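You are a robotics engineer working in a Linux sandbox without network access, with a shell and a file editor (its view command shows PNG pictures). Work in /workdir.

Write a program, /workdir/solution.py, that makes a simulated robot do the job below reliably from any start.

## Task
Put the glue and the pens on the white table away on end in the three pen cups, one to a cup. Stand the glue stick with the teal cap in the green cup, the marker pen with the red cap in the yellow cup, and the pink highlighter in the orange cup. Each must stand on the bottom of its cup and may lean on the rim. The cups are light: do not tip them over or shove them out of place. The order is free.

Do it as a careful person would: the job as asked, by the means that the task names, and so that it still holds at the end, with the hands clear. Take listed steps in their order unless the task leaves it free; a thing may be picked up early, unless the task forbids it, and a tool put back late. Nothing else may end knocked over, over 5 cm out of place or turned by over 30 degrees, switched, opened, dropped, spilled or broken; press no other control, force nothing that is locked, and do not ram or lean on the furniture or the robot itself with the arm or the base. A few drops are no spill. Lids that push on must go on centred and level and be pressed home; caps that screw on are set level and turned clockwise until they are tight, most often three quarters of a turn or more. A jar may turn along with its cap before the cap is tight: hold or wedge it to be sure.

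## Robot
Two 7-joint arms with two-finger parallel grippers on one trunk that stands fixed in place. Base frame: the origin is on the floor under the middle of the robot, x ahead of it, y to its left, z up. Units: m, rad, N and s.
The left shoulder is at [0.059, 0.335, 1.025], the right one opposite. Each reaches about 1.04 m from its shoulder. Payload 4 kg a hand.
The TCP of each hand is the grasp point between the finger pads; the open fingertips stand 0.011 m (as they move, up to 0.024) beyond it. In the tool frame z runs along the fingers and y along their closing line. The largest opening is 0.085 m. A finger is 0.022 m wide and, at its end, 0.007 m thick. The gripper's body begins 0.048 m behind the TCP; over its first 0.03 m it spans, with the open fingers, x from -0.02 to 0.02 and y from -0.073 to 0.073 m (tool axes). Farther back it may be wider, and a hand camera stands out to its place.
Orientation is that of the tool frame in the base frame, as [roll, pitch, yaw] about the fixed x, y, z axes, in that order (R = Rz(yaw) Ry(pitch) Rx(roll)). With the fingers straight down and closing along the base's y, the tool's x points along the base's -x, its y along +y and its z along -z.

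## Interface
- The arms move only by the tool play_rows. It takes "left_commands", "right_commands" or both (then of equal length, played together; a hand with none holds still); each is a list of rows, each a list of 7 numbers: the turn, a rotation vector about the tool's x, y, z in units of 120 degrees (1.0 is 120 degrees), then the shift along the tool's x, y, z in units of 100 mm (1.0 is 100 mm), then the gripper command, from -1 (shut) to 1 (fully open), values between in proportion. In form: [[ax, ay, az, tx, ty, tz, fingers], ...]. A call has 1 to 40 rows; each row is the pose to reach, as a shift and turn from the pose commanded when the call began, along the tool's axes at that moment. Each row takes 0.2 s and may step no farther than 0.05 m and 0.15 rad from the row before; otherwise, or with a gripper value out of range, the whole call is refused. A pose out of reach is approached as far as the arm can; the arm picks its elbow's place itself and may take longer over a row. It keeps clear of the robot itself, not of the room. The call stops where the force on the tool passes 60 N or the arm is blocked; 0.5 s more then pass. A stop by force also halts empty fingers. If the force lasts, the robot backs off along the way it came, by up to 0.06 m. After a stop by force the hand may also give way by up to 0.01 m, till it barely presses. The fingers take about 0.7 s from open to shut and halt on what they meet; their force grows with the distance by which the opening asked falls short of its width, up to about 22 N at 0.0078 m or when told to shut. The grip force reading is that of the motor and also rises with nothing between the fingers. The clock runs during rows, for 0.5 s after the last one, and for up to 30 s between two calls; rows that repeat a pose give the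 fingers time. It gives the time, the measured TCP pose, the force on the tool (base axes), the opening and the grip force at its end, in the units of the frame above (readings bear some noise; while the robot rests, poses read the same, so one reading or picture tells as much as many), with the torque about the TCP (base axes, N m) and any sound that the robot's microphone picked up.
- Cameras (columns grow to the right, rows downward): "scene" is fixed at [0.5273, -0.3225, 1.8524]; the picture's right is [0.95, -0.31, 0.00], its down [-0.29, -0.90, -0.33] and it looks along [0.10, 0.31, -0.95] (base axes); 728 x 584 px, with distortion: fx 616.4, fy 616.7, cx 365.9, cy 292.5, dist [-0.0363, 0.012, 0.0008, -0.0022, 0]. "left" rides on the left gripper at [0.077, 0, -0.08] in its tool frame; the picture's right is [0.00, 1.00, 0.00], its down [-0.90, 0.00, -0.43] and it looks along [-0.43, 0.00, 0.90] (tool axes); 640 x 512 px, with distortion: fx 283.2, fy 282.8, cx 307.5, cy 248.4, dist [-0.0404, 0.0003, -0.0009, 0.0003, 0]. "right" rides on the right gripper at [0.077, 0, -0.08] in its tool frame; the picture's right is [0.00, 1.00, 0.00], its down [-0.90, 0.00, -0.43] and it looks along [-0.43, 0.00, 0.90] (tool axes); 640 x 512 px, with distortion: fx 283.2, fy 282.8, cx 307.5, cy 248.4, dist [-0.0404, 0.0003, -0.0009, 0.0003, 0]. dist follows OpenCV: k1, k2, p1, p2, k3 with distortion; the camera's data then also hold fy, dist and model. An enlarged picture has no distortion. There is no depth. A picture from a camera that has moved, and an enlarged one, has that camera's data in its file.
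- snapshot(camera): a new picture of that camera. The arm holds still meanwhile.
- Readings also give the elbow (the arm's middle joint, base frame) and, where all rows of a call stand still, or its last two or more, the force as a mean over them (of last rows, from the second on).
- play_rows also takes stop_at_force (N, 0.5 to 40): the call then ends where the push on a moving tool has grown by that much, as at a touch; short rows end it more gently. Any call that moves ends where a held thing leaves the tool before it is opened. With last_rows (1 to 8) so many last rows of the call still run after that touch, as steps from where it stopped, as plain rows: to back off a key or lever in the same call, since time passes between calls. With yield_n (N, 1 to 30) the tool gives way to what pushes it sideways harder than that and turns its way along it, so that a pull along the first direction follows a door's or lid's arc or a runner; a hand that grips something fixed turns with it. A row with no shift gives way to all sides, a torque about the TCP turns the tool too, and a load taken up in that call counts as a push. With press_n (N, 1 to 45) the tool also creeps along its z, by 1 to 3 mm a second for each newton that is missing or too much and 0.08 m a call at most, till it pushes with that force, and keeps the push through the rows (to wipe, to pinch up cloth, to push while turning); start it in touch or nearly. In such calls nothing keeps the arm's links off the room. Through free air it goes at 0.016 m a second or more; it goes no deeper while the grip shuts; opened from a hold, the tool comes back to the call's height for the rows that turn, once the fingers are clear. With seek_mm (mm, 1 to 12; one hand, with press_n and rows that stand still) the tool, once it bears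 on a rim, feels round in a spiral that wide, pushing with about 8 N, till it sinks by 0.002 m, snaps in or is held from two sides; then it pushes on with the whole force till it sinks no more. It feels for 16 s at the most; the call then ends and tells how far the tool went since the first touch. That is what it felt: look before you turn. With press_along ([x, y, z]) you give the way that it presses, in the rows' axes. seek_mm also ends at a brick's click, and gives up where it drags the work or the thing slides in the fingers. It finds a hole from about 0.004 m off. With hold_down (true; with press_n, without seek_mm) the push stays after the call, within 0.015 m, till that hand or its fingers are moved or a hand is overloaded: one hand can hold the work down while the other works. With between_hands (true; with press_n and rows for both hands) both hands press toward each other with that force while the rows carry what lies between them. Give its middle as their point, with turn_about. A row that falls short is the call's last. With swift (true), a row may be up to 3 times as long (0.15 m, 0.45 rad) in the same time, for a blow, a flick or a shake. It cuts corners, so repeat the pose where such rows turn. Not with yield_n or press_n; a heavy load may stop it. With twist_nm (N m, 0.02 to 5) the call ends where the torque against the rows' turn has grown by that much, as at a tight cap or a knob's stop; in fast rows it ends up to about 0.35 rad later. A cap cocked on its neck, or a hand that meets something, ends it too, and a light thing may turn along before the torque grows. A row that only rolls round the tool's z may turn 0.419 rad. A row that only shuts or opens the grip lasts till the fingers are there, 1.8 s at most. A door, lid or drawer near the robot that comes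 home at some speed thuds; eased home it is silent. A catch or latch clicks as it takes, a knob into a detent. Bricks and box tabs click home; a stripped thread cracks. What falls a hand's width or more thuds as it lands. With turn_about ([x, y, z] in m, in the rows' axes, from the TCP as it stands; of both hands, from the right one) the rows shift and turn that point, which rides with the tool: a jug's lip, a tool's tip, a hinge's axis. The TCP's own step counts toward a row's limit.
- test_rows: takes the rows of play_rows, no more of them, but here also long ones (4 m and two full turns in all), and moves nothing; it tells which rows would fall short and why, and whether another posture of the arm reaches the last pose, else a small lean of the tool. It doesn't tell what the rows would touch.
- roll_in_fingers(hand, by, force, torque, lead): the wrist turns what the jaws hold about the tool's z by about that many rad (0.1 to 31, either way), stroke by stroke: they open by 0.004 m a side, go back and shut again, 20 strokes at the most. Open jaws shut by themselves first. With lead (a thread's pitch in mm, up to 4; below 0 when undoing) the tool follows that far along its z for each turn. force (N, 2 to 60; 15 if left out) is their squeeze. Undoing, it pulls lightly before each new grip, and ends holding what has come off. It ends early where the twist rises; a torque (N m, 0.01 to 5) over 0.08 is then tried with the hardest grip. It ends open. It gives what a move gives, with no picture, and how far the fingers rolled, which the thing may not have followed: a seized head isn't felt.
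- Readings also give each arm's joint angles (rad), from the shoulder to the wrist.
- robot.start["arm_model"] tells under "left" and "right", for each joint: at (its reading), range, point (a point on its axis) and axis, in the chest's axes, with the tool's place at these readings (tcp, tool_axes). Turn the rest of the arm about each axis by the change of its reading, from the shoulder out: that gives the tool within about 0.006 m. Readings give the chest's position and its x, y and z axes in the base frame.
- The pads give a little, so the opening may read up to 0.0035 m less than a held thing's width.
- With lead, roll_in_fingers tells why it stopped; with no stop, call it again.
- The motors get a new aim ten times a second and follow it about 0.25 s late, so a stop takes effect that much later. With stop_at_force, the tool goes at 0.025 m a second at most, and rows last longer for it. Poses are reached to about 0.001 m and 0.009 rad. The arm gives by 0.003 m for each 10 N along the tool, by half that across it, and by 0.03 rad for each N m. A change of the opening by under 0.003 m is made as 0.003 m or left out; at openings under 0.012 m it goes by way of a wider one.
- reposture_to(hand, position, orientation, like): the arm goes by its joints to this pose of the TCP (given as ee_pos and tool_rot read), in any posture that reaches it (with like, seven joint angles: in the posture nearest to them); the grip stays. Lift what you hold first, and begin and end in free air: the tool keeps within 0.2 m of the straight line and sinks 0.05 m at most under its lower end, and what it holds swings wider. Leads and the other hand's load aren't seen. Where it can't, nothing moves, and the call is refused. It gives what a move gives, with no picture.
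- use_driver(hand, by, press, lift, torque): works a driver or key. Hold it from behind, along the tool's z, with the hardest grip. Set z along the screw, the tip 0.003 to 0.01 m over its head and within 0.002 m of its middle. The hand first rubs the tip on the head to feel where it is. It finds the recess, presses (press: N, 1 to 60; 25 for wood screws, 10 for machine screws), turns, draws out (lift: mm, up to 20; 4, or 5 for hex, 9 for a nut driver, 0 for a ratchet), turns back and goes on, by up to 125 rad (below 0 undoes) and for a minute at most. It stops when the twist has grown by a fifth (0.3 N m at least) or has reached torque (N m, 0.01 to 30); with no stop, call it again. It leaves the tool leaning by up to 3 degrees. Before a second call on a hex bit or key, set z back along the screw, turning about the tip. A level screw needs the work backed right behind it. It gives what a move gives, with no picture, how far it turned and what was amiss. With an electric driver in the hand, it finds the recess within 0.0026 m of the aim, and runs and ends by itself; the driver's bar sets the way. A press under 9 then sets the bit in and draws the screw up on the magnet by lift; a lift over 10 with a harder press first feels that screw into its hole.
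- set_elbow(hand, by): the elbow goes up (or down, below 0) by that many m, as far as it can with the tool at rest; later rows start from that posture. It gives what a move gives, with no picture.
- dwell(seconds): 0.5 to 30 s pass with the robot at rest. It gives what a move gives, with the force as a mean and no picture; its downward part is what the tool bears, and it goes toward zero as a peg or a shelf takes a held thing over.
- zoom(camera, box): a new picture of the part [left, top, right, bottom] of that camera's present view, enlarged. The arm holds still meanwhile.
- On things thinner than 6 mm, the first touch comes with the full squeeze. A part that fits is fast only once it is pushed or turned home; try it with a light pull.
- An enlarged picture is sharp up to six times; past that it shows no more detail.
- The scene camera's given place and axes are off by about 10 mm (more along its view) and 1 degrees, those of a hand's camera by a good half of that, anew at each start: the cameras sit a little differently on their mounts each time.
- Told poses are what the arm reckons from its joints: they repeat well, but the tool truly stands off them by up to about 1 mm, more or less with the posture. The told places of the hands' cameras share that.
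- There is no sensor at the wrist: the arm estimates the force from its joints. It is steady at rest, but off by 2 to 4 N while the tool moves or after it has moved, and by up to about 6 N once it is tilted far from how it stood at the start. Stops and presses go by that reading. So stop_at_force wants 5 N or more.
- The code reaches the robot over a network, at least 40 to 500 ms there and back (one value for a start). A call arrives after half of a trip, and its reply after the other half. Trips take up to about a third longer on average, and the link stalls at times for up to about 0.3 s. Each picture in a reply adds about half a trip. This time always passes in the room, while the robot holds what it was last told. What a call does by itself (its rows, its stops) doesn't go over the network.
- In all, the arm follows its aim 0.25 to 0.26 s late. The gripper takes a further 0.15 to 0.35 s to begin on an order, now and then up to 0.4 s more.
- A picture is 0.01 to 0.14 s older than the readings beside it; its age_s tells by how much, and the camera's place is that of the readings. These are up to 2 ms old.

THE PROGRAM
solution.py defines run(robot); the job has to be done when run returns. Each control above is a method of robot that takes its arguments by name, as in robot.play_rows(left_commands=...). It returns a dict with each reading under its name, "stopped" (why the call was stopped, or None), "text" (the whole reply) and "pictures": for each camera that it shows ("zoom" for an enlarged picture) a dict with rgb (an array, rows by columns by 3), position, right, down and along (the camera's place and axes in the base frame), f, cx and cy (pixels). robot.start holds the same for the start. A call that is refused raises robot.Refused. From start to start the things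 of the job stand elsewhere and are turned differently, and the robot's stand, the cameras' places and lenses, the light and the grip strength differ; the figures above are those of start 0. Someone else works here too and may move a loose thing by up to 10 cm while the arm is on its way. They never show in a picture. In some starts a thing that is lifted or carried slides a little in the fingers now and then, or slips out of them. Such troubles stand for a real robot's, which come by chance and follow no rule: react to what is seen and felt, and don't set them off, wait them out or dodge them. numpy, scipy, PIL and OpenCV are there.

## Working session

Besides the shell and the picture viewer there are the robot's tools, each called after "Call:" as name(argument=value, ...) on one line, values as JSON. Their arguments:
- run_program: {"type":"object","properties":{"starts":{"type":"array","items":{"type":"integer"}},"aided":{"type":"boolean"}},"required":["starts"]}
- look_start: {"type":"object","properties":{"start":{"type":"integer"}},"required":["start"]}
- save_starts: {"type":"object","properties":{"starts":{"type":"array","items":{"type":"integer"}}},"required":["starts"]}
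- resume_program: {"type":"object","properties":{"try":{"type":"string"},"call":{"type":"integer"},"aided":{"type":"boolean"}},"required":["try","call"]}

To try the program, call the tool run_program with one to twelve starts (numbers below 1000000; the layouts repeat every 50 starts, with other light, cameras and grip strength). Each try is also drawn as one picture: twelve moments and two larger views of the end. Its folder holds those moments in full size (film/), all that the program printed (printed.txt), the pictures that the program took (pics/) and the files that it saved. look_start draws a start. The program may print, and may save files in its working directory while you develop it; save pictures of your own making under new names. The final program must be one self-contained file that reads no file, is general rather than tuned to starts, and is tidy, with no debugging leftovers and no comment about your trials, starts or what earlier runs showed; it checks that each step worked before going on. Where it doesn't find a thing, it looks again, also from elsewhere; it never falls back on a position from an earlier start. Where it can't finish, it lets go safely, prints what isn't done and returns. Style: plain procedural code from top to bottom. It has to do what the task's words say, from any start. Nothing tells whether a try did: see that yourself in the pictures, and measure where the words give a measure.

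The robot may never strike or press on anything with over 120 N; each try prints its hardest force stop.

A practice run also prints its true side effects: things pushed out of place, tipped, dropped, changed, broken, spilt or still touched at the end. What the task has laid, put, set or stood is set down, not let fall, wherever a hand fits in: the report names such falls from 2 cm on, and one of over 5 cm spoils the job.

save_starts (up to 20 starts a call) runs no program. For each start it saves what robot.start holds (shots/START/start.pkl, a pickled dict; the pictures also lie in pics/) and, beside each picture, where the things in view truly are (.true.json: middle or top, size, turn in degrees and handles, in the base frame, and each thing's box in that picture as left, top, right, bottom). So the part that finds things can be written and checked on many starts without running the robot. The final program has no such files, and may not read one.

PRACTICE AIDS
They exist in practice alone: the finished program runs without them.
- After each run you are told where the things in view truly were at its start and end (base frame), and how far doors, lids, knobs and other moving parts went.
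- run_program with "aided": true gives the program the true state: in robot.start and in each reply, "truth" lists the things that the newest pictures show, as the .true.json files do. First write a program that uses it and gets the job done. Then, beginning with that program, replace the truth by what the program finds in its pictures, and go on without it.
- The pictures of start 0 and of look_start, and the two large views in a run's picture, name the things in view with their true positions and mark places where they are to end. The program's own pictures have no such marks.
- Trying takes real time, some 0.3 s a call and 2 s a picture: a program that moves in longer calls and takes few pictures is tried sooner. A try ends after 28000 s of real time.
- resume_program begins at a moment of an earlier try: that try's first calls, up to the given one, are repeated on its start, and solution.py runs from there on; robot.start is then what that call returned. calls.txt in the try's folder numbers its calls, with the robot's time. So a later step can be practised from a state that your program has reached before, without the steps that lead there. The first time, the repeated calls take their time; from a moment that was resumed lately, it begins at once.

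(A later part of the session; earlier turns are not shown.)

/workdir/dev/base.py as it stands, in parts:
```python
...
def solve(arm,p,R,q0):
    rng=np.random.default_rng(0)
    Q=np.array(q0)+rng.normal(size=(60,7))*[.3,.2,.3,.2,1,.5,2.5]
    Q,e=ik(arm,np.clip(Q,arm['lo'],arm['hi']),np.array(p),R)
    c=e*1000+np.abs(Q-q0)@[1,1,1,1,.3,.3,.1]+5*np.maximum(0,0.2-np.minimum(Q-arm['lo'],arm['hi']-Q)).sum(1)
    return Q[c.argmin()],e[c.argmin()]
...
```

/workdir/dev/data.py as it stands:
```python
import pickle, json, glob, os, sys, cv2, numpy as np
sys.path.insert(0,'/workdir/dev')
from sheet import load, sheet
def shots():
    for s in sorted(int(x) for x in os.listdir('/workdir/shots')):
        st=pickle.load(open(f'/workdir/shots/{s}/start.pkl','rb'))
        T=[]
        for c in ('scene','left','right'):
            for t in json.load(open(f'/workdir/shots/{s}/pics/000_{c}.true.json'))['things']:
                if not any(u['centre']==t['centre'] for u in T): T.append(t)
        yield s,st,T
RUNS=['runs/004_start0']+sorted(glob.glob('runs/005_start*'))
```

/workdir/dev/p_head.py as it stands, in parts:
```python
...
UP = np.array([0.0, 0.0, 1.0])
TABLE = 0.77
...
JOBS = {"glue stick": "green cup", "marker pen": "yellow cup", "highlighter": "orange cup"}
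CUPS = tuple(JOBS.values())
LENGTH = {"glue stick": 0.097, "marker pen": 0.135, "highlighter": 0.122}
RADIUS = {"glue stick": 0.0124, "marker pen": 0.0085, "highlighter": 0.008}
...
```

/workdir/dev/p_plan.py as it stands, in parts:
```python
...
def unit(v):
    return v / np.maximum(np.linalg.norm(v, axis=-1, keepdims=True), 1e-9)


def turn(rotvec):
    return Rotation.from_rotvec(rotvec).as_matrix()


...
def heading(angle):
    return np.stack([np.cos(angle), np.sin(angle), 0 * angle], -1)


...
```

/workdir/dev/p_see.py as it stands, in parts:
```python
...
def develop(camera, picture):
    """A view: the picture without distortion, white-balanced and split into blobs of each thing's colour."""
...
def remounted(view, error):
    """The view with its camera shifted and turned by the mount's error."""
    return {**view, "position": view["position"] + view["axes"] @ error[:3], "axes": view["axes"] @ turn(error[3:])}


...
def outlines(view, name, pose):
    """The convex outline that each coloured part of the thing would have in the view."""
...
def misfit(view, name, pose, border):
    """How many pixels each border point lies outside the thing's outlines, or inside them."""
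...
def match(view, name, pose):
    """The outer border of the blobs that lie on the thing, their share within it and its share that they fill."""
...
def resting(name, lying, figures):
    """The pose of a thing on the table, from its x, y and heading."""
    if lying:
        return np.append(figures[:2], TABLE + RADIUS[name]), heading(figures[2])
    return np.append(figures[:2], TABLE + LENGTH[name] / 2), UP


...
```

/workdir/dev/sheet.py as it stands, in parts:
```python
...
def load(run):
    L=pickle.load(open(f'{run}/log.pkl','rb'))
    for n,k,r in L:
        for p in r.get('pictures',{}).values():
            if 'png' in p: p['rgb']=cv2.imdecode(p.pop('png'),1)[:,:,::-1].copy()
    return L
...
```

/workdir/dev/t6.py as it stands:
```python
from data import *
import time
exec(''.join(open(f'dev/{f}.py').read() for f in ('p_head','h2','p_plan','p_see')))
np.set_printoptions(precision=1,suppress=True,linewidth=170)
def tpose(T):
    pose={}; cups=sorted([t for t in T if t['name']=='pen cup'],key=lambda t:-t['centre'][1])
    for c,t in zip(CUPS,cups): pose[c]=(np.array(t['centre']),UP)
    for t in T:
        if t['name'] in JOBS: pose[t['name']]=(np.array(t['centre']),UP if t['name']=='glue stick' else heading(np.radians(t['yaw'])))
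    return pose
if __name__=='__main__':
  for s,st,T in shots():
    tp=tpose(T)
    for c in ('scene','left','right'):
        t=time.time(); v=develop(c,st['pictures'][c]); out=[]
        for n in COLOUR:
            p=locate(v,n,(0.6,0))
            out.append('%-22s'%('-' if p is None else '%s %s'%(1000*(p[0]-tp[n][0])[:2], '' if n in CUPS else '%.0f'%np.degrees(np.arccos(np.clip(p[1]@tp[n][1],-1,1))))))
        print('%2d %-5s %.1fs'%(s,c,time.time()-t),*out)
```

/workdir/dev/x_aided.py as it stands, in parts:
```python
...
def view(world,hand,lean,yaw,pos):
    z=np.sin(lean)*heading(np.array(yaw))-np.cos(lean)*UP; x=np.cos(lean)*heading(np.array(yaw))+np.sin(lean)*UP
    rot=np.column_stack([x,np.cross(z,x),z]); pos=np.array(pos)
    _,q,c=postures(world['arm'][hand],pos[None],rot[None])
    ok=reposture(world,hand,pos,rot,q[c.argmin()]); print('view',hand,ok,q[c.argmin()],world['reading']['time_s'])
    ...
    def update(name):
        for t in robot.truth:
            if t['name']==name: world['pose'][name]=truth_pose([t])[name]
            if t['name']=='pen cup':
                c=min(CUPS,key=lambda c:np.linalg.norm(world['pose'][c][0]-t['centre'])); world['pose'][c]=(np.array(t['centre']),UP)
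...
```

```bash
cd /workdir && cat > dev/t7.py <<'EOF'
from t6 import *
np.set_printoptions(precision=4,suppress=True,linewidth=170)
# collect sightings with true poses (resting things only)
S=[]
for ri,run in enumerate(RUNS):
    L=load(run); base=tpose([t for t in L[0][2]['truth']] + [t for i in range(1,14) for t in (L[i][2].get('truth') or []) if t['name'] in list(JOBS)+['pen cup'] and 0])
    s=int(run.split('start')[1]); base=tpose([T for k,st,T in shots() if k==s][0])
    for i,(n,k,r) in enumerate(L):
        for c,p in r.get('pictures',{}).items():
            if c=='scene' and i>13: continue
            v=develop(c,p); v['run']=ri
            for t in r['truth']:
                if t['name']=='pen cup':
                    name=min(CUPS,key=lambda c:np.linalg.norm(base[c][0]-t['centre']))
                    if np.linalg.norm(base[name][0]-t['centre'])<0.0005: S.append((v,name,base[name],i))
                elif t['name'] in JOBS:
                    if np.linalg.norm(base[t['name']][0]-t['centre'])<0.0005 and i>0:
                        if t['name']=='glue stick': pose=resting('glue stick',False,t['centre'])
                        else: pose=resting(t['name'],True,np.array([*t['centre'][:2],np.radians(t['yaw'])]))
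                        S.append((v,t['name'],pose,i))
pickle.dump(S,open('dev/S.pkl','wb')); print(len(S))
EOF
python dev/t7.py
cat > dev/t8.py <<'EOF'
from t6 import *
np.set_printoptions(precision=4,suppress=True,linewidth=170)
import t6
S=pickle.load(open('dev/S.pkl','rb'))
keys=sorted({(v['run'],v['camera']) for v,*_ in S}); E={k:np.zeros(6) for k in keys}
def sightings(names,least):
    out=[]
    for v,n,pose,i in S:
        if n in names:
            b,w,f=match(remounted(v,E[v['run'],v['camera']]),n,pose)
            if len(b)>12 and min(w,f)>least: out.append((v,n,pose,b))
    return out
def mounts(Q,scale):
    for k in keys:
        q=[x for x in Q if (x[0]['run'],x[0]['camera'])==k]
        sig=np.array([.006]*3+[.012]*3)*(2 if k[1]=='scene' else 1)
        E[k]=least_squares(lambda e:np.concatenate([misfit(remounted(v,e),n,p,b) for v,n,p,b in q]+[3*e/sig]),E[k],x_scale=sig,loss='cauchy',f_scale=scale,max_nfev=15).x
def shape(names,make,x,Q):
    q=[(remounted(v,E[v['run'],v['camera']]),n,p,b) for v,n,p,b in Q if n in names]
    def res(x):
        for n in names: SHAPE[n]=make(x)
        return np.concatenate([misfit(*a) for a in q])
    r=least_squares(res,x,x_scale=0.001,loss='cauchy',max_nfev=20); res(r.x); print(names[0],len(q),r.x,'med',np.median(np.abs(r.fun)),np.median(r.fun)); return r.x
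mounts(sightings(CUPS,0.3),4)
X={'cup':[.028,.033,.045],'glue stick':[.015,.0122,.046,.0485,.01,-.036,-.032],'marker pen':[.025,.009,.062,.0675,.006,-.0675,-.0595,.008],'highlighter':[-.053,.0078,.015,.017,.0083,.058,.061,.0065]}
M={'cup':lambda x:[[(-.045,x[0],1),(x[2],x[1],1)]],
 'glue stick':lambda x:[[(x[0],x[1],.5),(x[2],x[1],1),(x[3],x[4],1)],[(x[5],.012,.5),(x[6],.012,.5)]],
 'marker pen':lambda x:[[(x[0],x[1],.5),(x[2],x[1],1),(x[3],x[4],1)],[(x[5],x[7],1),(x[6],x[7],.5)]],
 'highlighter':lambda x:[[(x[0],x[1],.5),(x[2],x[1],.5)],[(x[3],x[4],.5),(x[5],x[4],1),(x[6],x[7],1)]]}
for it in range(3):
    Q=sightings(COLOUR,0.5)
    for k in X: X[k]=shape(CUPS if k=='cup' else (k,),M[k],X[k],Q)
    mounts([q for q in Q if it or q[1] in CUPS],1)
for k in keys: print(k,E[k]*1000)
pickle.dump(E,open('dev/E.pkl','wb'))
for n in COLOUR:
    R=[]
    for v,m,pose,i in S:
        if m==n:
            w=remounted(v,E[v['run'],v['camera']]); b,wi,f=match(w,n,pose)
            if len(b)>12 and f>.5: R.append((np.linalg.norm(w['position']-pose[0])/w['lens'][0,0]*1000,np.median(misfit(w,n,pose,b)),wi,f))
    R=np.array(R)
    for lo,hi in ((0,.7),(.7,1.2),(1.2,1.7),(1.7,5)):
        r=R[(R[:,0]>lo)&(R[:,0]<=hi)]
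        if len(r): print(n,lo,hi,len(r),np.median(r,0),np.percentile(r[:,2:],10,axis=0))
EOF
time python dev/t8.py
```

```text
1396
green cup 492 [0.0316 0.0332 0.0455] med 0.9621345377890634 -0.03630465840195962
glue stick 56 [ 0.014   0.0115  0.0501  0.0508  0.0081 -0.0305 -0.0305] med 0.9573427603361097 -0.19038056148587545
marker pen 85 [ 0.0205  0.0094  0.0571  0.0669  0.0082 -0.0666 -0.0608  0.0099] med 1.1331348265395378 -0.11342630318585523
highlighter 65 [-0.053   0.0083  0.0149  0.0187  0.009   0.0577  0.0616  0.0041] med 0.9291184952683921 0.016105088267272527
green cup 495 [0.0324 0.0332 0.0452] med 0.6258039474889415 -0.09948645620009844
glue stick 59 [ 0.0127  0.0116  0.048   0.0496  0.0082 -0.0436 -0.0436] med 0.6333303191602312 -0.13544300984664803
marker pen 88 [ 0.0204  0.0095  0.062   0.0669  0.0068 -0.0671 -0.0604  0.0089] med 0.824349660445975 -0.15527642020961852
highlighter 66 [-0.0527  0.0084  0.0153  0.019   0.0089  0.058   0.0617  0.0049] med 0.58140211638746 0.054865471218738526
green cup 495 [0.0328 0.0333 0.0447] med 0.5826848994174437 -0.13283802107368958
glue stick 59 [ 0.0123  0.0116  0.0473  0.0491  0.0081 -0.0483 -0.0483] med 0.5535962038676644 -0.12730950281106745
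marker pen 88 [ 0.0208  0.0094  0.0628  0.0669  0.0069 -0.0673 -0.0601  0.008 ] med 0.6234284475621408 -0.10214337597741407
highlighter 66 [-0.0525  0.0084  0.0155  0.0191  0.0089  0.0579  0.0616  0.0056] med 0.4625134386850164 0.05660055978908074
(0, 'left') [-1.601   2.4121 -1.6094 -0.8044  0.1618  0.9886]
(0, 'right') [-4.4275 -2.9357  0.7735 -6.2785  6.6218 -7.0215]
(0, 'scene') [  0.401    0.0263  -3.9184   9.9891 -13.6074   7.1297]
(1, 'left') [ 2.418   0.5566  7.4227 14.3833  0.2574 -0.7313]
(1, 'right') [ 0.6186  1.2635  5.3168  7.0946 10.6085 -3.3358]
(1, 'scene') [ -5.709    0.4224   7.5603 -21.5336   6.7338  -1.0094]
(2, 'left') [-0.8008  3.4751  2.8467  4.0435 -3.1786 -1.0312]
(2, 'right') [-1.7054  9.3255  8.9397  1.7484  0.3739  7.4054]
(2, 'scene') [ -2.1546   1.629   -6.301  -17.6102  -3.6      0.2685]
(3, 'left') [ 4.1149  4.0716 -3.2614 -6.0355  1.3595  1.0033]
(3, 'right') [ 5.7598  1.4863 -3.6561 -8.6497  2.4426  0.2064]
(3, 'scene') [ 16.9425 -25.6261 -11.3947 -15.7067 -23.2929  10.5339]
(4, 'left') [-1.4906 -3.2886 -2.3879 -1.3793 -0.6838 -2.8424]
(4, 'right') [ 2.2134  3.1501  4.493   3.7903  1.5777 -1.4268]
(4, 'scene') [ 20.147  -18.4271 -13.4959   4.2098 -12.7098   4.5251]
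(5, 'left') [-6.4928  1.2536  5.5152 -1.0626 -3.4024 -3.1153]
(5, 'right') [ 2.2125 -0.3945  7.2995  4.0354 -3.8006 -0.8922]
(5, 'scene') [-0.2142 -1.4064 18.0322 24.0978 12.0966  3.4233]
(6, 'left') [ 5.6749  1.0684 -0.0182 -0.8617 11.3314 -5.8238]
(6, 'right') [-3.4031 -2.6881  7.3219 -5.6499 -6.1304  3.6951]
(6, 'scene') [  0.9472 -11.6489  16.9714   3.6666   9.1536  -1.1588]
(7, 'left') [-0.4376  4.5493 -0.3474  9.6487 -5.7496  1.3154]
(7, 'right') [ -0.1807  -0.4284 -17.2708  -6.7838 -10.655   -3.1927]
(7, 'scene') [-2.4062 -5.3086 14.5787  4.3985 -2.4689 -8.9749]
(8, 'left') [10.2447 -3.6047 -2.6396  0.5748 -3.0567 -6.8507]
(8, 'right') [  0.6982  -4.1181 -10.2692  -2.2224  -5.4318   4.3002]
(8, 'scene') [ 1.9746 -0.4707 13.9669  0.7381 -6.1523 -9.584 ]
green cup 0 0.7 6 [ 0.6056 -0.1639  0.998   0.8985] [0.9973 0.6663]
green cup 0.7 1.2 49 [ 0.9849 -0.4423  0.9985  0.9417] [0.9952 0.5987]
green cup 1.2 1.7 30 [ 1.3946 -0.7515  0.9999  0.8878] [0.9962 0.8082]
green cup 1.7 5 59 [ 2.6579 -0.5156  1.      0.8929] [0.994  0.8032]
yellow cup 0 0.7 21 [0.5593 0.8263 0.992  0.9562] [0.9868 0.9126]
yellow cup 0.7 1.2 61 [0.991  0.0811 0.9953 0.9547] [0.9873 0.7909]
yellow cup 1.2 1.7 35 [ 1.4257 -0.0459  0.9985  0.9479] [0.9929 0.8826]
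yellow cup 1.7 5 58 [ 2.1448 -0.2447  0.9999  0.9233] [0.9924 0.8481]
orange cup 0 0.7 21 [0.531  0.6984 0.9915 0.9356] [0.9613 0.9177]
orange cup 0.7 1.2 68 [0.9476 0.1101 0.997  0.9642] [0.9882 0.8142]
orange cup 1.2 1.7 37 [1.3312 0.0984 0.998  0.9607] [0.9911 0.9423]
orange cup 1.7 5 50 [ 2.0806 -0.0924  0.999   0.9396] [0.9944 0.9042]
glue stick 0 0.7 9 [0.6175 0.0207 0.9861 0.8043] [0.9703 0.7768]
glue stick 0.7 1.2 9 [ 0.8555 -0.0442  0.9955  0.7572] [0.9767 0.7297]
glue stick 1.2 1.7 18 [ 1.3216 -0.2026  0.9992  0.7335] [0.981  0.6438]
glue stick 1.7 5 23 [ 1.9841 -0.2881  1.      0.6902] [0.9565 0.5883]
marker pen 0 0.7 7 [0.5373 1.1591 0.9377 0.8559] [0.9206 0.8368]
marker pen 0.7 1.2 17 [1.0297 0.0364 0.9892 0.8396] [0.9622 0.8131]
marker pen 1.2 1.7 33 [ 1.4785 -0.0581  0.9977  0.8152] [0.9711 0.6133]
marker pen 1.7 5 31 [ 2.1184 -0.247   1.      0.701 ] [0.9724 0.5956]
highlighter 0 0.7 7 [ 0.5248 -0.4345  0.9966  0.9169] [0.9925 0.8928]
highlighter 0.7 1.2 10 [1.0251 0.0227 0.9975 0.9063] [0.9883 0.8787]
highlighter 1.2 1.7 16 [1.481  0.0137 0.9933 0.8709] [0.963 0.712]
highlighter 1.7 5 33 [1.98   0.1095 0.9954 0.8654] [0.9682 0.7551]
real	0m41.114s
user	1m10.262s
sys	0m0.316s
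```

```bash
cd /workdir && cat > dev/h2.py <<'EOF'
LENGTH.update({c:.09 for c in CUPS})
COLOUR = {"green cup": (110, 150, 0.28, 1), "yellow cup": (35, 52, 0.45, 1), "orange cup": (12, 29, 0.45, 1),
          "glue stick": (168, 194, 0.22, 1), "marker pen": (-7, 10, 0.36, 1), "highlighter": (-35, -5, 0.17, 0.5)}
SHAPE = {"glue stick": [[(0.0125, 0.0118, 0.5), (0.047, 0.0118, 1), (0.0488, 0.009, 1)], [(-0.036, 0.012, 0.5), (-0.032, 0.012, 0.5)]],
         "marker pen": [[(0.0208, 0.0093, 0.5), (0.063, 0.0093, 1), (0.0672, 0.007, 1)], [(-0.0673, 0.0082, 1), (-0.06, 0.0082, 0.5)]],
         "highlighter": [[(-0.0525, 0.0082, 0.5), (0.0155, 0.0082, 0.5)], [(0.019, 0.0087, 0.5), (0.058, 0.0087, 1), (0.0613, 0.006, 1)]],
         **{cup: [[(-0.045, 0.033, 1), (0.045, 0.033, 1)]] for cup in CUPS}}
BORDER_INSET=0.6
EOF
cat > dev/draw.py <<'EOF'
def overlay(pic,view,poses,crop=None,size=440):
    rgb=cv2.undistort(pic['rgb'],view['lens'],np.array(pic['dist'])); x0,y0,k=0,0,1
    if crop is not None:
        P=np.vstack(outlines(view,*crop)); c=(P.max(0)+P.min(0))/2; r=max(20,(P.max(0)-P.min(0)).max()*0.62); x0,y0=c-r; k=size/(2*r)
        im=cv2.warpAffine(rgb,np.array([[k,0,-k*x0],[0,k,-k*y0]]),(size,size),flags=cv2.INTER_CUBIC)
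    else: im=rgb.copy()
    for n,p in poses.items():
        if p is None: continue
        for o in outlines(view,n,p): cv2.polylines(im,[(((o-[x0,y0])*k).clip(-3000,3000)*16).astype(np.int32)],True,(0,0,255),1,cv2.LINE_AA,4)
        for b in view['blobs'][n]:
            for q in b: cv2.circle(im,tuple(int(x) for x in (q-[x0,y0])*k),0 if k<2 else 1,(255,255,0),-1)
    return im
def grid(ims,cols,out='dev/v1.png'):
    ims=list(ims)
    while len(ims)%cols: ims.append(ims[0]*0)
    cv2.imwrite(out,np.vstack([np.hstack(ims[i:i+cols]) for i in range(0,len(ims),cols)])[:,:,::-1])
EOF
cat > dev/t9.py <<'EOF'
from t6 import *
exec(open('dev/draw.py').read())
S=pickle.load(open('dev/S.pkl','rb')); E=pickle.load(open('dev/E.pkl','rb')); LL={}
ims=[]
for name,cnt in (('glue stick',8),('marker pen',4)):
    Q=sorted([s for s in S if s[1]==name and s[0]['camera']!='scene'],key=lambda s:np.linalg.norm(s[0]['position']-s[2][0]))
    for v,n,p,i in Q[::4][:cnt]:
        L=LL.setdefault(v['run'],None) or LL.__setitem__(v['run'],load(RUNS[v['run']])) or LL[v['run']]
        pic=L[i][2]['pictures'][v['camera']]; w=remounted(develop(v['camera'],pic),E[v['run'],v['camera']])
        ims.append(overlay(pic,w,{n:p},(n,p)))
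grid(ims,4)
EOF
python dev/t9.py
```

```text
(no output)
```

View /workdir/dev/v1.png

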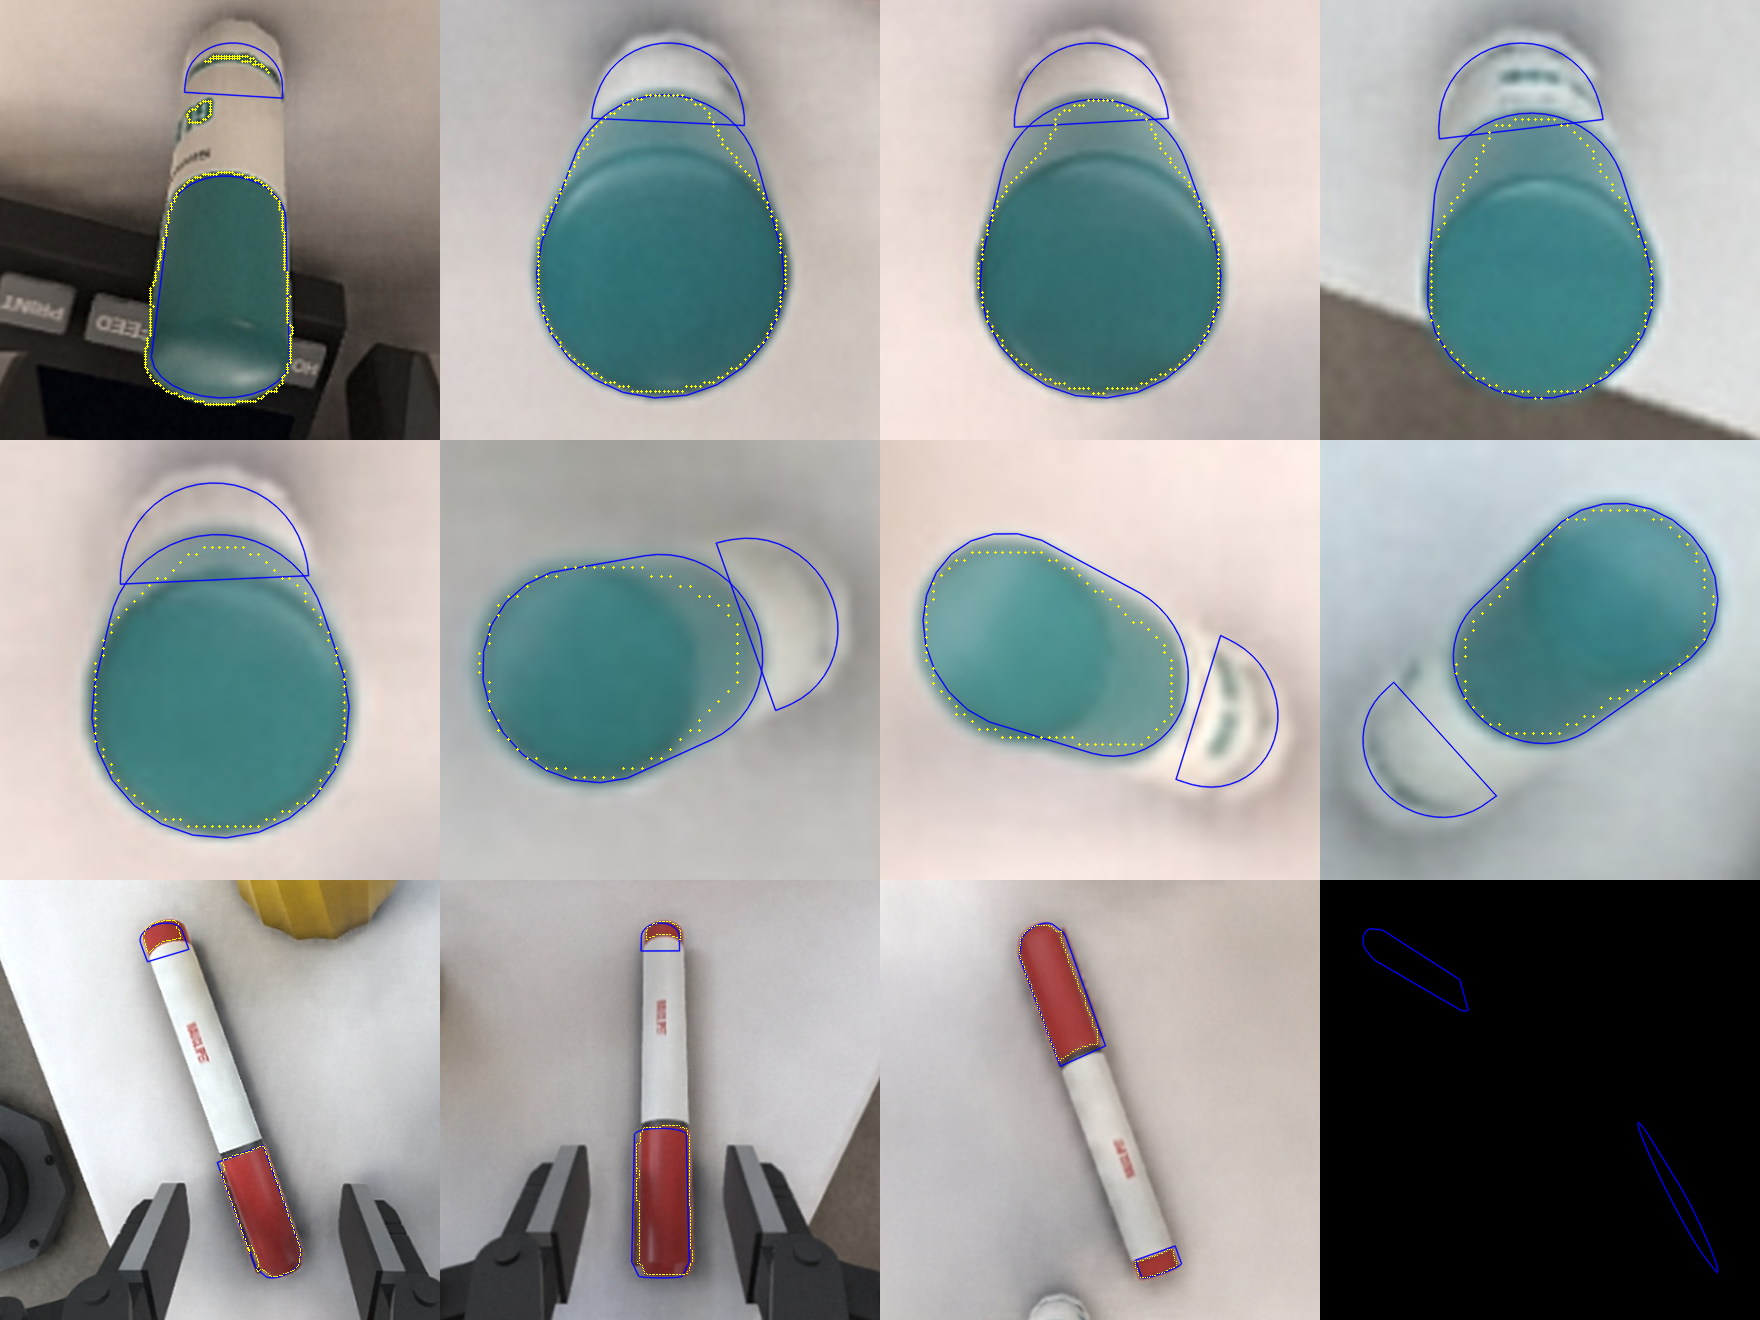

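```bash
cd /workdir && cat > dev/p_see.py <<'EOF'


# ---------------------------------------------------------------- seeing

def develop(camera, picture):
    """A view: the picture without distortion, white-balanced and split into blobs of each thing's colour."""
    lens = np.array([[picture["f"], 0, picture["cx"]], [0, picture["fy"], picture["cy"]], [0, 0, 1]])
    rgb = cv2.GaussianBlur(cv2.undistort(picture["rgb"], lens, np.array(picture["dist"])).astype(np.float32), (3, 3), 0)
    pale = rgb[rgb.min(2) > 0.68 * rgb.max(2)]
    white = np.median(pale[pale.min(1) >= 0.8 * np.percentile(pale.min(1), 97)], 0)
    hue, saturation, value = cv2.split(cv2.cvtColor(rgb / white, cv2.COLOR_RGB2HSV))
    view = {"camera": camera, "lens": lens, "size": np.array(hue.shape[::-1]), "white": (value > 0.6) & (saturation < 0.12),
            "position": np.array(picture["position"]), "axes": np.column_stack([picture[k] for k in ("right", "down", "along")]),
            "blobs": {}, "away": {}}
    for name, (first, last, least, most) in COLOUR.items():
        mask = ((hue - first) % 360 < last - first) & (saturation > least) & (saturation <= most) & (value > 0.08)
        contours = cv2.findContours(mask.astype(np.uint8), cv2.RETR_EXTERNAL, cv2.CHAIN_APPROX_NONE)[0]
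        contours = sorted((c for c in contours if cv2.contourArea(c) >= 4), key=cv2.contourArea, reverse=True)[:20]
        view["blobs"][name] = [outer_border(c) for c in contours]
        view["away"][name] = cv2.distanceTransform((~mask).astype(np.uint8), cv2.DIST_L2, 3)
    return view


def outer_border(contour):
    hull = cv2.convexHull(contour)
    return np.array([p for p in contour[:, 0].tolist() if cv2.pointPolygonTest(hull, p, True) < 1], float)


def remounted(view, error):
    """The view with its camera shifted and turned by the error of its mount."""
    return {**view, "position": view["position"] + view["axes"] @ error[:3], "axes": view["axes"] @ turn(error[3:])}


def project(view, points):
    seen = (points - view["position"]) @ view["axes"] @ view["lens"].T
    return seen[..., :2] / np.maximum(seen[..., 2:], 0.01)


def in_frame(view, pixels):
    return ((pixels > 1) & (pixels < view["size"] - 2)).all(-1)


def point_at(view, pixel, height):
    ray = view["axes"] @ np.linalg.solve(view["lens"], np.append(pixel, 1))
    return view["position"] + ray * (height - view["position"][2]) / min(ray[2], -1e-3)


def outlines(view, name, pose):
    """The convex outline that each coloured part of the thing would have in the view."""
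    centre, axis = pose
    across = unit(np.cross(axis, view["position"] - centre))
    facing, result = np.cross(across, axis), []
    for rings in SHAPE[name]:
        place, radius, share = np.array(rings).T[..., None, None]
        angle = share * np.linspace(-np.pi, np.pi, 25)[:, None]
        flat = project(view, centre + place * axis + radius * (np.cos(angle) * facing + np.sin(angle) * across)).reshape(-1, 2)
        result.append(flat[cv2.convexHull(flat.astype(np.float32), returnPoints=False)[:, 0]])
    return result


def misfit(view, name, pose, border):
    """How many pixels each border point lies outside the thing's outlines (below zero: inside)."""
    gaps = []
    for corners in outlines(view, name, pose):
        sides = np.roll(corners, -1, 0) - corners
        long = np.linalg.norm(sides, axis=1) > 1e-3
        normals = unit(sides[long, ::-1] * [1, -1])
        gaps.append((border @ normals.T - (corners[long] * normals).sum(1)).max(1, initial=-99))
    return np.min(gaps, 0) + BORDER_INSET


def match(view, name, pose):
    """The border of the blobs that lie on the thing, the share of it within the thing, and the share of the thing's outline that shows."""
    if not view["blobs"][name] or (pose[0] - view["position"]) @ view["axes"][:, 2] < 0.03:
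        return np.zeros((0, 2)), 0, 0
    slack = 1.5 + 0.0015 * view["lens"][0, 0] / np.linalg.norm(pose[0] - view["position"])
    border = np.vstack(view["blobs"][name])
    owner = np.repeat(np.arange(len(view["blobs"][name])), [len(b) for b in view["blobs"][name]])
    gaps = misfit(view, name, pose, border)
    keep = np.isin(owner, owner[gaps < slack]) & in_frame(view, border)
    if keep.sum() < 10:
        return np.zeros((0, 2)), 0, 0
    samples = []
    for corners in outlines(view, name, pose):
        closed = np.vstack([corners, corners[:1]])
        length = np.append(0, np.cumsum(np.linalg.norm(np.diff(closed, axis=0), axis=1)))
        samples.append(np.column_stack([np.interp(np.arange(0, length[-1] + 1), length, column) for column in closed.T]))
    samples = np.vstack(samples)
    column, row = np.round(samples[in_frame(view, samples)]).astype(int).T
    shown = np.count_nonzero(view["away"][name][row, column] < slack) / len(samples)
    return border[keep][::1 + keep.sum() // 120], np.mean(gaps[keep] < slack), shown


def fit(view, name, pose_of, guess, spread):
    """Moves the thing onto its blobs. pose_of makes a pose of the figures, which are expected within spread of the guess."""
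    figures = np.array(guess, float)
    for scale in (4, 1):
        border = match(view, name, pose_of(figures))[0]
        if not len(border):
            return figures, 0, 0
        figures = least_squares(lambda f: np.append(misfit(view, name, pose_of(f), border), (f - guess) / spread),
                                figures, x_scale=spread, loss="cauchy", f_scale=scale, ftol=1e-4, max_nfev=20).x
    return figures, *match(view, name, pose_of(figures))[1:]


def resting(name, lying, figures):
    """The pose of a thing on the table, from its x, y and heading."""
    if lying:
        return np.append(figures[:2], TABLE + RADIUS[name]), heading(figures[2])
    return np.append(figures[:2], TABLE + LENGTH[name] / 2), UP


def on_table(edge, point):
    return -0.02 < point[0] - edge[0] - edge[1] * point[1] < 0.33 and abs(point[1]) < 0.75


def locate(view, name, edge):
    """Finds the thing on the table; gives its pose, or None unless it is plainly seen."""
    best, found = 0.0, None
    place = np.mean(SHAPE[name][0], 0)[0]
    for blob in view["blobs"][name][:4]:
        for lying in (False, True) if name == "glue stick" else (name in JOBS,):
            spot = point_at(view, blob.mean(0), TABLE + (RADIUS[name] if lying else LENGTH[name] / 2 + place))
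            if not on_table(edge, spot):
                continue
            guesses = [np.append((spot - lying * place * heading(a))[:2], a) for a in np.radians(np.arange(0, 360 if lying else 1, 15))]
            guesses.sort(key=lambda g: -np.prod(match(view, name, resting(name, lying, g))[1:]))
            for guess in guesses[:3]:
                figures, within, shown = fit(view, name, lambda f: resting(name, lying, f), guess, np.array([0.05, 0.05, 1]))
                if within * shown > best and on_table(edge, figures):
                    best, found = within * shown, resting(name, lying, figures)
    return found, best
EOF
sed -i 's/\[(-0.036, 0.012, 0.5), (-0.032, 0.012, 0.5)\]/[(-0.032, 0.012, 0.15), (-0.029, 0.012, 0.15)]/' dev/h2.py
cat > dev/t10.py <<'EOF'
from t6 import *
exec(open('dev/draw.py').read())
S=pickle.load(open('dev/S.pkl','rb')); E=pickle.load(open('dev/E.pkl','rb'))
R=[]; V={}
for ri,run in enumerate(RUNS):
    L=load(run)
    for v,n,p,i in S:
        if v['run']!=ri: continue
        key=(ri,i,v['camera'])
        if key not in V: V={key:remounted(develop(v['camera'],L[i][2]['pictures'][v['camera']]),E[ri,v['camera']])}
        w=V[key]; e={0:.58,5:.58,1:.63,3:.63,7:.63,8:.63}.get(int(run.split('start')[1]),.68)
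        q,sc=locate(w,n,(e,0)); d=w['position']-p[0]
        if q is not None:
            R.append((key,n,sc,np.linalg.norm(q[0]-p[0])*1000,np.degrees(np.arccos(np.clip(q[1]@p[1],-1,1))),1000*(d@d)/d[2]/w['lens'][0,0],q,p))
pickle.dump(R,open('dev/R.pkl','wb'))
for n in COLOUR:
    A=np.array([r[2:6] for r in R if r[1]==n])
    for lo,hi in ((0,.5),(.5,.6),(.6,.7),(.7,.8),(.8,.9),(.9,1.01)):
        a=A[(A[:,0]>=lo)&(A[:,0]<hi)]
        if len(a): print('%-12s %.1f n=%3d'%(n,lo,len(a)),'err',np.percentile(a[:,1],[50,90,100]),'err/grain',np.percentile(a[:,1]/a[:,3],[50,90,100]),'ang',np.percentile(a[:,2],[50,90,100]))
EOF
time python dev/t10.py
```

```text
green cup    0.0 n= 39 err [  2.3  86.  129.6] err/grain [ 0.6 25.8 63.9] ang [0. 0. 0.]
green cup    0.5 n= 17 err [0.8 2.4 4.8] err/grain [0.5 1.  1.3] ang [0. 0. 0.]
green cup    0.6 n= 14 err [0.6 1.2 1.3] err/grain [0.6 1.1 1.3] ang [0. 0. 0.]
green cup    0.7 n= 29 err [0.5 1.3 2.9] err/grain [0.6 1.2 1.8] ang [0. 0. 0.]
green cup    0.8 n= 25 err [0.9 2.2 3.7] err/grain [0.3 0.7 1.4] ang [0. 0. 0.]
green cup    0.9 n= 49 err [0.7 2.3 8.5] err/grain [0.3 0.7 1.2] ang [0. 0. 0.]
yellow cup   0.0 n= 45 err [  1.   90.2 671.4] err/grain [  0.7  27.2 299.6] ang [0. 0. 0.]
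yellow cup   0.5 n= 20 err [0.7 2.2 3.6] err/grain [0.7 1.7 3.7] ang [0. 0. 0.]
yellow cup   0.6 n= 13 err [1.1 2.2 3. ] err/grain [0.4 1.2 2. ] ang [0. 0. 0.]
yellow cup   0.7 n= 10 err [0.8 1.5 5.1] err/grain [0.5 0.9 2.7] ang [0. 0. 0.]
yellow cup   0.8 n= 12 err [0.8 1.5 1.5] err/grain [0.5 0.9 1.1] ang [0. 0. 0.]
yellow cup   0.9 n= 84 err [0.7 2.2 5.9] err/grain [0.4 1.2 3.3] ang [0. 0. 0.]
orange cup   0.0 n= 57 err [  0.8  75.2 364.4] err/grain [  0.4  61.3 173.9] ang [0. 0. 0.]
orange cup   0.5 n= 18 err [0.7 2.1 2.9] err/grain [0.5 2.  3.1] ang [0. 0. 0.]
orange cup   0.6 n=  6 err [1.6 3.  3.5] err/grain [1.  1.6 1.6] ang [0. 0. 0.]
orange cup   0.7 n=  4 err [1.1 1.7 1.9] err/grain [0.4 1.2 1.4] ang [0. 0. 0.]
orange cup   0.8 n= 13 err [0.6 2.5 2.9] err/grain [0.3 1.1 1.4] ang [0. 0. 0.]
orange cup   0.9 n= 86 err [0.7 1.7 4.9] err/grain [0.4 1.1 3.1] ang [0. 0. 0.]
glue stick   0.0 n=  6 err [328.2 651.4 743.6] err/grain [168.2 336.4 336.7] ang [ 0. 90. 90.]
glue stick   0.5 n=  4 err [ 36.8 117.8 137. ] err/grain [ 5.6 20.8 25. ] ang [45. 90. 90.]
glue stick   0.6 n=  1 err [69.7 69.7 69.7] err/grain [12. 12. 12.] ang [90. 90. 90.]
glue stick   0.7 n=  9 err [0.4 1.1 1.3] err/grain [0.3 0.6 0.7] ang [0. 0. 0.]
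glue stick   0.8 n= 46 err [0.5 1.5 2.4] err/grain [0.4 1.  2.1] ang [0. 0. 0.]
marker pen   0.0 n= 18 err [103.  256.4 385.7] err/grain [ 49.3 145.3 372.3] ang [ 79.8 179.1 179.4]
marker pen   0.5 n=  3 err [83.3 86.6 87.4] err/grain [44.5 54.5 57. ] ang [178.6 179.6 179.8]
marker pen   0.6 n=  4 err [  3.6 383.  544.5] err/grain [  1.1 360.9 514.8] ang [  3.5  86.1 120.6]
marker pen   0.7 n=  8 err [1.3 2.4 3.3] err/grain [0.6 1.  1.1] ang [0.6 1.3 2.2]
marker pen   0.8 n= 24 err [1.  1.9 2.5] err/grain [0.5 1.5 2. ] ang [0.3 0.6 1.4]
marker pen   0.9 n= 37 err [1.  1.9 2.3] err/grain [0.7 1.2 2.8] ang [0.3 0.5 0.9]
highlighter  0.0 n= 17 err [ 58.9 480.4 601.6] err/grain [ 23.6 155.2 196.3] ang [ 14.6 172.6 179. ]
highlighter  0.7 n=  3 err [0.5 5.8 7.1] err/grain [0.3 2.3 2.8] ang [  0.8 144.1 179.9]
highlighter  0.8 n=  3 err [ 7.5 10.4 11.1] err/grain [1.  2.5 2.9] ang [  0.2 143.9 179.9]
highlighter  0.9 n= 57 err [ 0.9  7.9 10.9] err/grain [0.6 1.8 4.9] ang [  0.4 178.8 179.9]
real	1m4.432s
user	1m4.852s
sys	0m1.060s
```

```bash
cd /workdir && python - <<'EOF'
s=open('dev/p_see.py').read()
s=s.replace("best, found = 0.0, None","best, found = 0.68, None").replace("return found, best","return found")
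open('dev/p_see.py','w').write(s)
EOF
cat > dev/t11.py <<'EOF'
from t6 import *
CAMERAS=("scene","left","right")
def cal_points(sights):
    names=sorted({n for _,n,_ in sights}); mid=lambda n,p:p[0]+p[1]*{'highlighter':.0044,'glue stick':.03}.get(n,0)
    pts=np.array([np.median([mid(m,p) for _,m,p in sights if m==n],0) for n in names])
    sig=np.array([[.012,.012,.018,.018,.018,.018]]+[[.006]*3+[.008]*3]*2).ravel()
    def res(f):
        P=np.column_stack([f[18:].reshape(-1,2),pts[:,2]])
        return np.concatenate([(project(remounted(v,f[:18].reshape(3,6)[CAMERAS.index(v['camera'])]),P[names.index(n)])-project(v,mid(n,p)))/0.5 for v,n,p in sights]+[f[:18]/sig])
    f=np.append(np.zeros(18),pts[:,:2])
    for sc in (20,2): f=least_squares(res,f,loss='cauchy',f_scale=sc,x_scale=0.01).x
    return dict(zip(CAMERAS,f[:18].reshape(3,6)))
def cal_contour(sights,M0=None):
    names=sorted({n for _,n,_ in sights}); 
    fine={n:min([(np.linalg.norm(v['position']-p[0])/v['lens'][0,0],i,p) for i,(v,m,p) in enumerate(sights) if m==n])[2] for n in names}
    B=[(v,n,match(v,n,p)[0]) for v,n,p in sights]
    sig=np.array([[.012,.012,.018,.018,.018,.018]]+[[.006]*3+[.008]*3]*2).ravel()
    def res(f):
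        P={n:resting(n,fine[n][1][2]<.5,g) for n,g in zip(names,f[18:].reshape(-1,3))}
        return np.concatenate([misfit(remounted(v,f[:18].reshape(3,6)[CAMERAS.index(v['camera'])]),n,P[n],b) for v,n,b in B]+[3*f[:18]/sig])
    f=np.append(np.zeros(18) if M0 is None else np.ravel([M0[c] for c in CAMERAS]),[[*fine[n][0][:2],np.arctan2(fine[n][1][1],fine[n][1][0])] for n in names])
    for sc in (5,1): f=least_squares(res,f,loss='cauchy',f_scale=sc,x_scale=0.01,max_nfev=12,ftol=1e-4).x
    return dict(zip(CAMERAS,f[:18].reshape(3,6)))
S=pickle.load(open('dev/S.pkl','rb')); E=pickle.load(open('dev/E.pkl','rb')); ALL={}
for ri,run in enumerate(RUNS):
    L=load(run); e={0:.58,5:.58,1:.63,3:.63,7:.63,8:.63}.get(int(run.split('start')[1]),.68)
    first_scene=[i for i,(n,k,r) in enumerate(L) if 'scene' in r.get('pictures',{})][1]
    sv=[(i,c,develop(c,p)) for i,(n,k,r) in enumerate(L[:first_scene+1]) for c,p in r.get('pictures',{}).items()]
    sg=[(i,v,n,p) for i,c,v in sv for n in COLOUR for p in [locate(v,n,(e-.02,0))] if p is not None]
    hands={c:[i for i,cc,v in sv if cc==c] for c in ('left','right')}
    test=[(develop(v['camera'],L[i][2]['pictures'][v['camera']]),n,p) for v,n,p,i in S if v['run']==ri and i>first_scene and v['camera']!='scene' and np.linalg.norm(v['position']-p[0])<.33]
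    test=[(v,n,p) for v,n,p in test if locate(remounted(v,E[ri,v['camera']]),n,(e,0)) is not None]
    print(run,[(i,c,sum(s[1] is v for s in sg)) for i,c,v in sv],len(test))
    def ev(tag,M,t):
        err=[]
        for v,n,p in test:
            q=locate(remounted(v,M[v['camera']]),n,(e,0))
            if q is not None: err.append(np.linalg.norm(q[0]-p[0])*1000)
        ALL.setdefault(tag,[]).extend(err); print('  ',tag,'%.1fs'%t,np.percentile(err,[50,90,100]),len(err))
    ev('none',{c:np.zeros(6) for c in CAMERAS},0); ev('truth',{c:E[ri,c] for c in CAMERAS},0)
    for tag,drop in (('all',[]),('noA',[h[1] for h in hands.values()]),('start+park',[i for h in hands.values() for i in h[1:-1]])):
        if len(hands['left'])<4: break
        s=[x[1:] for x in sg if x[0] not in drop]
        t=time.time(); M=cal_points(s); ev('pts '+tag,M,time.time()-t)
        t=time.time(); M=cal_contour(s,M); ev('con '+tag,M,time.time()-t)
for k,v in ALL.items(): print(k,np.percentile(v,[50,90,98,100]),len(v))
EOF
time python dev/t11.py
```

```text
runs/004_start0 [(0, 'scene', 6), (0, 'right', 3), (0, 'left', 4), (2, 'left', 2), (4, 'left', 3), (6, 'left', 6), (8, 'right', 2), (10, 'right', 4), (12, 'right', 5), (13, 'scene', 6)] 21
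   none 0.0s [3.1 4.  4.7] 19
   truth 0.0s [0.6 1.1 2. ] 21
   pts all 0.3s [1.  2.  2.4] 21
   con all 2.2s [0.9 1.4 2.1] 21
   pts noA 0.2s [1.3 2.2 3.1] 21
   con noA 1.8s [0.9 1.7 2.7] 21
   pts start+park 0.2s [1.2 2.5 3.3] 21
   con start+park 2.0s [0.9 2.2 3. ] 20
runs/005_start1 [(0, 'scene', 6), (0, 'right', 4), (0, 'left', 2), (2, 'left', 1), (4, 'left', 2), (6, 'left', 5), (8, 'right', 2), (10, 'right', 5), (12, 'right', 5), (13, 'scene', 6)] 17
   none 0.0s [4.2 6.3 7.2] 14
   truth 0.0s [0.8 1.6 1.9] 17
   pts all 0.3s [2.6 3.3 4. ] 17
   con all 2.3s [1.6 2.2 3.3] 17
   pts noA 0.2s [3.1 3.7 4.3] 17
   con noA 2.2s [2.2 3.  4. ] 17
   pts start+park 0.2s [3.1 3.8 4. ] 17
   con start+park 2.1s [1.8 2.5 2.8] 17
runs/005_start11 [(0, 'scene', 6), (0, 'right', 3), (0, 'left', 3), (2, 'left', 1), (3, 'left', 1), (5, 'left', 5), (7, 'right', 1), (9, 'right', 5), (11, 'right', 5), (12, 'scene', 6)] 20
   none 0.0s [ 4.5 10.6 15.2] 16
   truth 0.0s [0.7 2.6 3.1] 20
   pts all 0.3s [2.2 3.1 3.2] 20
   con all 3.0s [2.5 3.9 4.4] 20
   pts noA 0.3s [2.3 3.8 4. ] 20
   con noA 2.7s [2.4 3.2 3.8] 20
   pts start+park 0.2s [1.6 2.7 4.4] 20
   con start+park 2.2s [2.1 3.4 4.5] 20
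runs/005_start16 [(0, 'scene', 6), (0, 'right', 5), (0, 'left', 1), (2, 'left', 1), (3, 'left', 1), (5, 'left', 5), (7, 'right', 1), (9, 'right', 4), (11, 'right', 4), (12, 'scene', 6)] 21
   none 0.0s [7.  8.8 8.9] 17
   truth 0.0s [0.4 1.2 1.4] 21
   pts all 0.3s [2.  2.6 2.9] 21
   con all 2.5s [1.9 2.7 3.5] 21
   pts noA 0.3s [1.7 2.7 2.8] 21
   con noA 2.4s [2.  3.7 3.7] 21
   pts start+park 0.2s [1.1 4.  4.3] 19
   con start+park 2.4s [2.9 4.7 6.8] 21
runs/005_start3 [(0, 'scene', 6), (0, 'right', 3), (0, 'left', 2), (2, 'left', 2), (4, 'left', 3), (6, 'left', 6), (8, 'right', 2), (10, 'right', 4), (12, 'right', 5), (13, 'scene', 6)] 14
   none 0.0s [3.9 6.1 6.8] 13
   truth 0.0s [0.6 1.2 1.6] 14
   pts all 0.4s [1.8 2.9 2.9] 14
   con all 3.0s [1.3 1.8 1.9] 14
   pts noA 0.3s [1.4 2.3 2.5] 14
   con noA 2.9s [1.4 2.6 2.9] 13
   pts start+park 0.3s [1.8 2.9 3.2] 14
   con start+park 2.1s [4.1 4.9 5. ] 14
runs/005_start4 [(0, 'scene', 6), (0, 'right', 5), (0, 'left', 3), (2, 'left', 1), (3, 'left', 1), (5, 'left', 6), (7, 'right', 2), (9, 'right', 4), (11, 'right', 5), (12, 'scene', 6)] 15
   none 0.0s [ 4.6  7.9 88.9] 15
   truth 0.0s [0.6 2.1 3.1] 15
   pts all 0.3s [1.6 2.1 2.2] 15
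   con all 3.7s [1.5 2.1 2.3] 15
   pts noA 0.3s [1.1 2.7 3.6] 15
   con noA 3.1s [0.7 2.6 3.6] 15
   pts start+park 0.3s [1.3 2.8 3.5] 15
   con start+park 2.8s [1.4 2.6 3.1] 15
runs/005_start5 [(0, 'scene', 6), (0, 'right', 5), (0, 'left', 4), (2, 'left', 2), (3, 'left', 2), (5, 'left', 6), (7, 'right', 1), (9, 'right', 4), (11, 'right', 4), (12, 'scene', 6)] 23
   none 0.0s [ 7.3 10.2 11.5] 22
   truth 0.0s [0.6 1.1 5.1] 23
   pts all 0.3s [1.  1.9 5. ] 23
   con all 2.8s [0.9 1.6 4.9] 23
   pts noA 0.3s [1.  1.8 5.1] 23
   con noA 2.5s [0.9 1.7 2.2] 22
   pts start+park 0.3s [1.4 2.4 6.3] 23
   con start+park 2.7s [0.9 1.5 5.3] 23
runs/005_start7 [(0, 'scene', 6), (0, 'right', 2), (0, 'left', 2), (2, 'left', 2), (3, 'left', 2), (5, 'left', 5), (7, 'right', 1), (9, 'right', 3), (11, 'right', 5), (12, 'scene', 6)] 25
   none 0.0s [ 3.8  9.1 10.8] 13
   truth 0.0s [0.5 1.3 1.8] 25
   pts all 0.3s [3.6 6.3 7.9] 21
   con all 2.7s [1.7 2.6 3.4] 24
   pts noA 0.3s [ 4.4  7.5 10.5] 19
   con noA 2.5s [1.2 2.2 2.8] 25
   pts start+park 0.3s [2.7 4.1 4.7] 24
   con start+park 2.3s [3.7 5.2 6.8] 21
runs/005_start8 [(0, 'scene', 6), (0, 'right', 1), (0, 'left', 2), (2, 'left', 1), (3, 'left', 1), (5, 'left', 4), (7, 'right', 2), (9, 'right', 2), (11, 'right', 4), (12, 'scene', 6)] 14
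   none 0.0s [ 8.9  9.5 10.1] 14
   truth 0.0s [0.6 0.9 1. ] 14
   pts all 0.2s [2.3 2.8 3.1] 14
   con all 2.2s [2.  2.5 2.6] 14
   pts noA 0.2s [2.2 2.7 3.1] 14
   con noA 2.1s [2.1 2.7 2.8] 14
   pts start+park 0.2s [1.4 1.8 2.1] 14
   con start+park 1.5s [2.9 3.6 3.8] 14
none [ 5.2  8.9 12.1 88.9] 143
truth [0.6 1.4 3.  5.1] 170
pts all [1.7 3.1 5.6 7.9] 166
con all [1.5 2.6 3.9 4.9] 169
pts noA [ 1.6  3.6  7.1 10.5] 164
con noA [1.6 2.9 3.7 4. ] 168
pts start+park [1.6 3.5 4.4 6.3] 167
con start+park [2.1 4.5 5.7 6.8] 165
real	3m52.062s
user	4m14.978s
sys	0m2.314s
```

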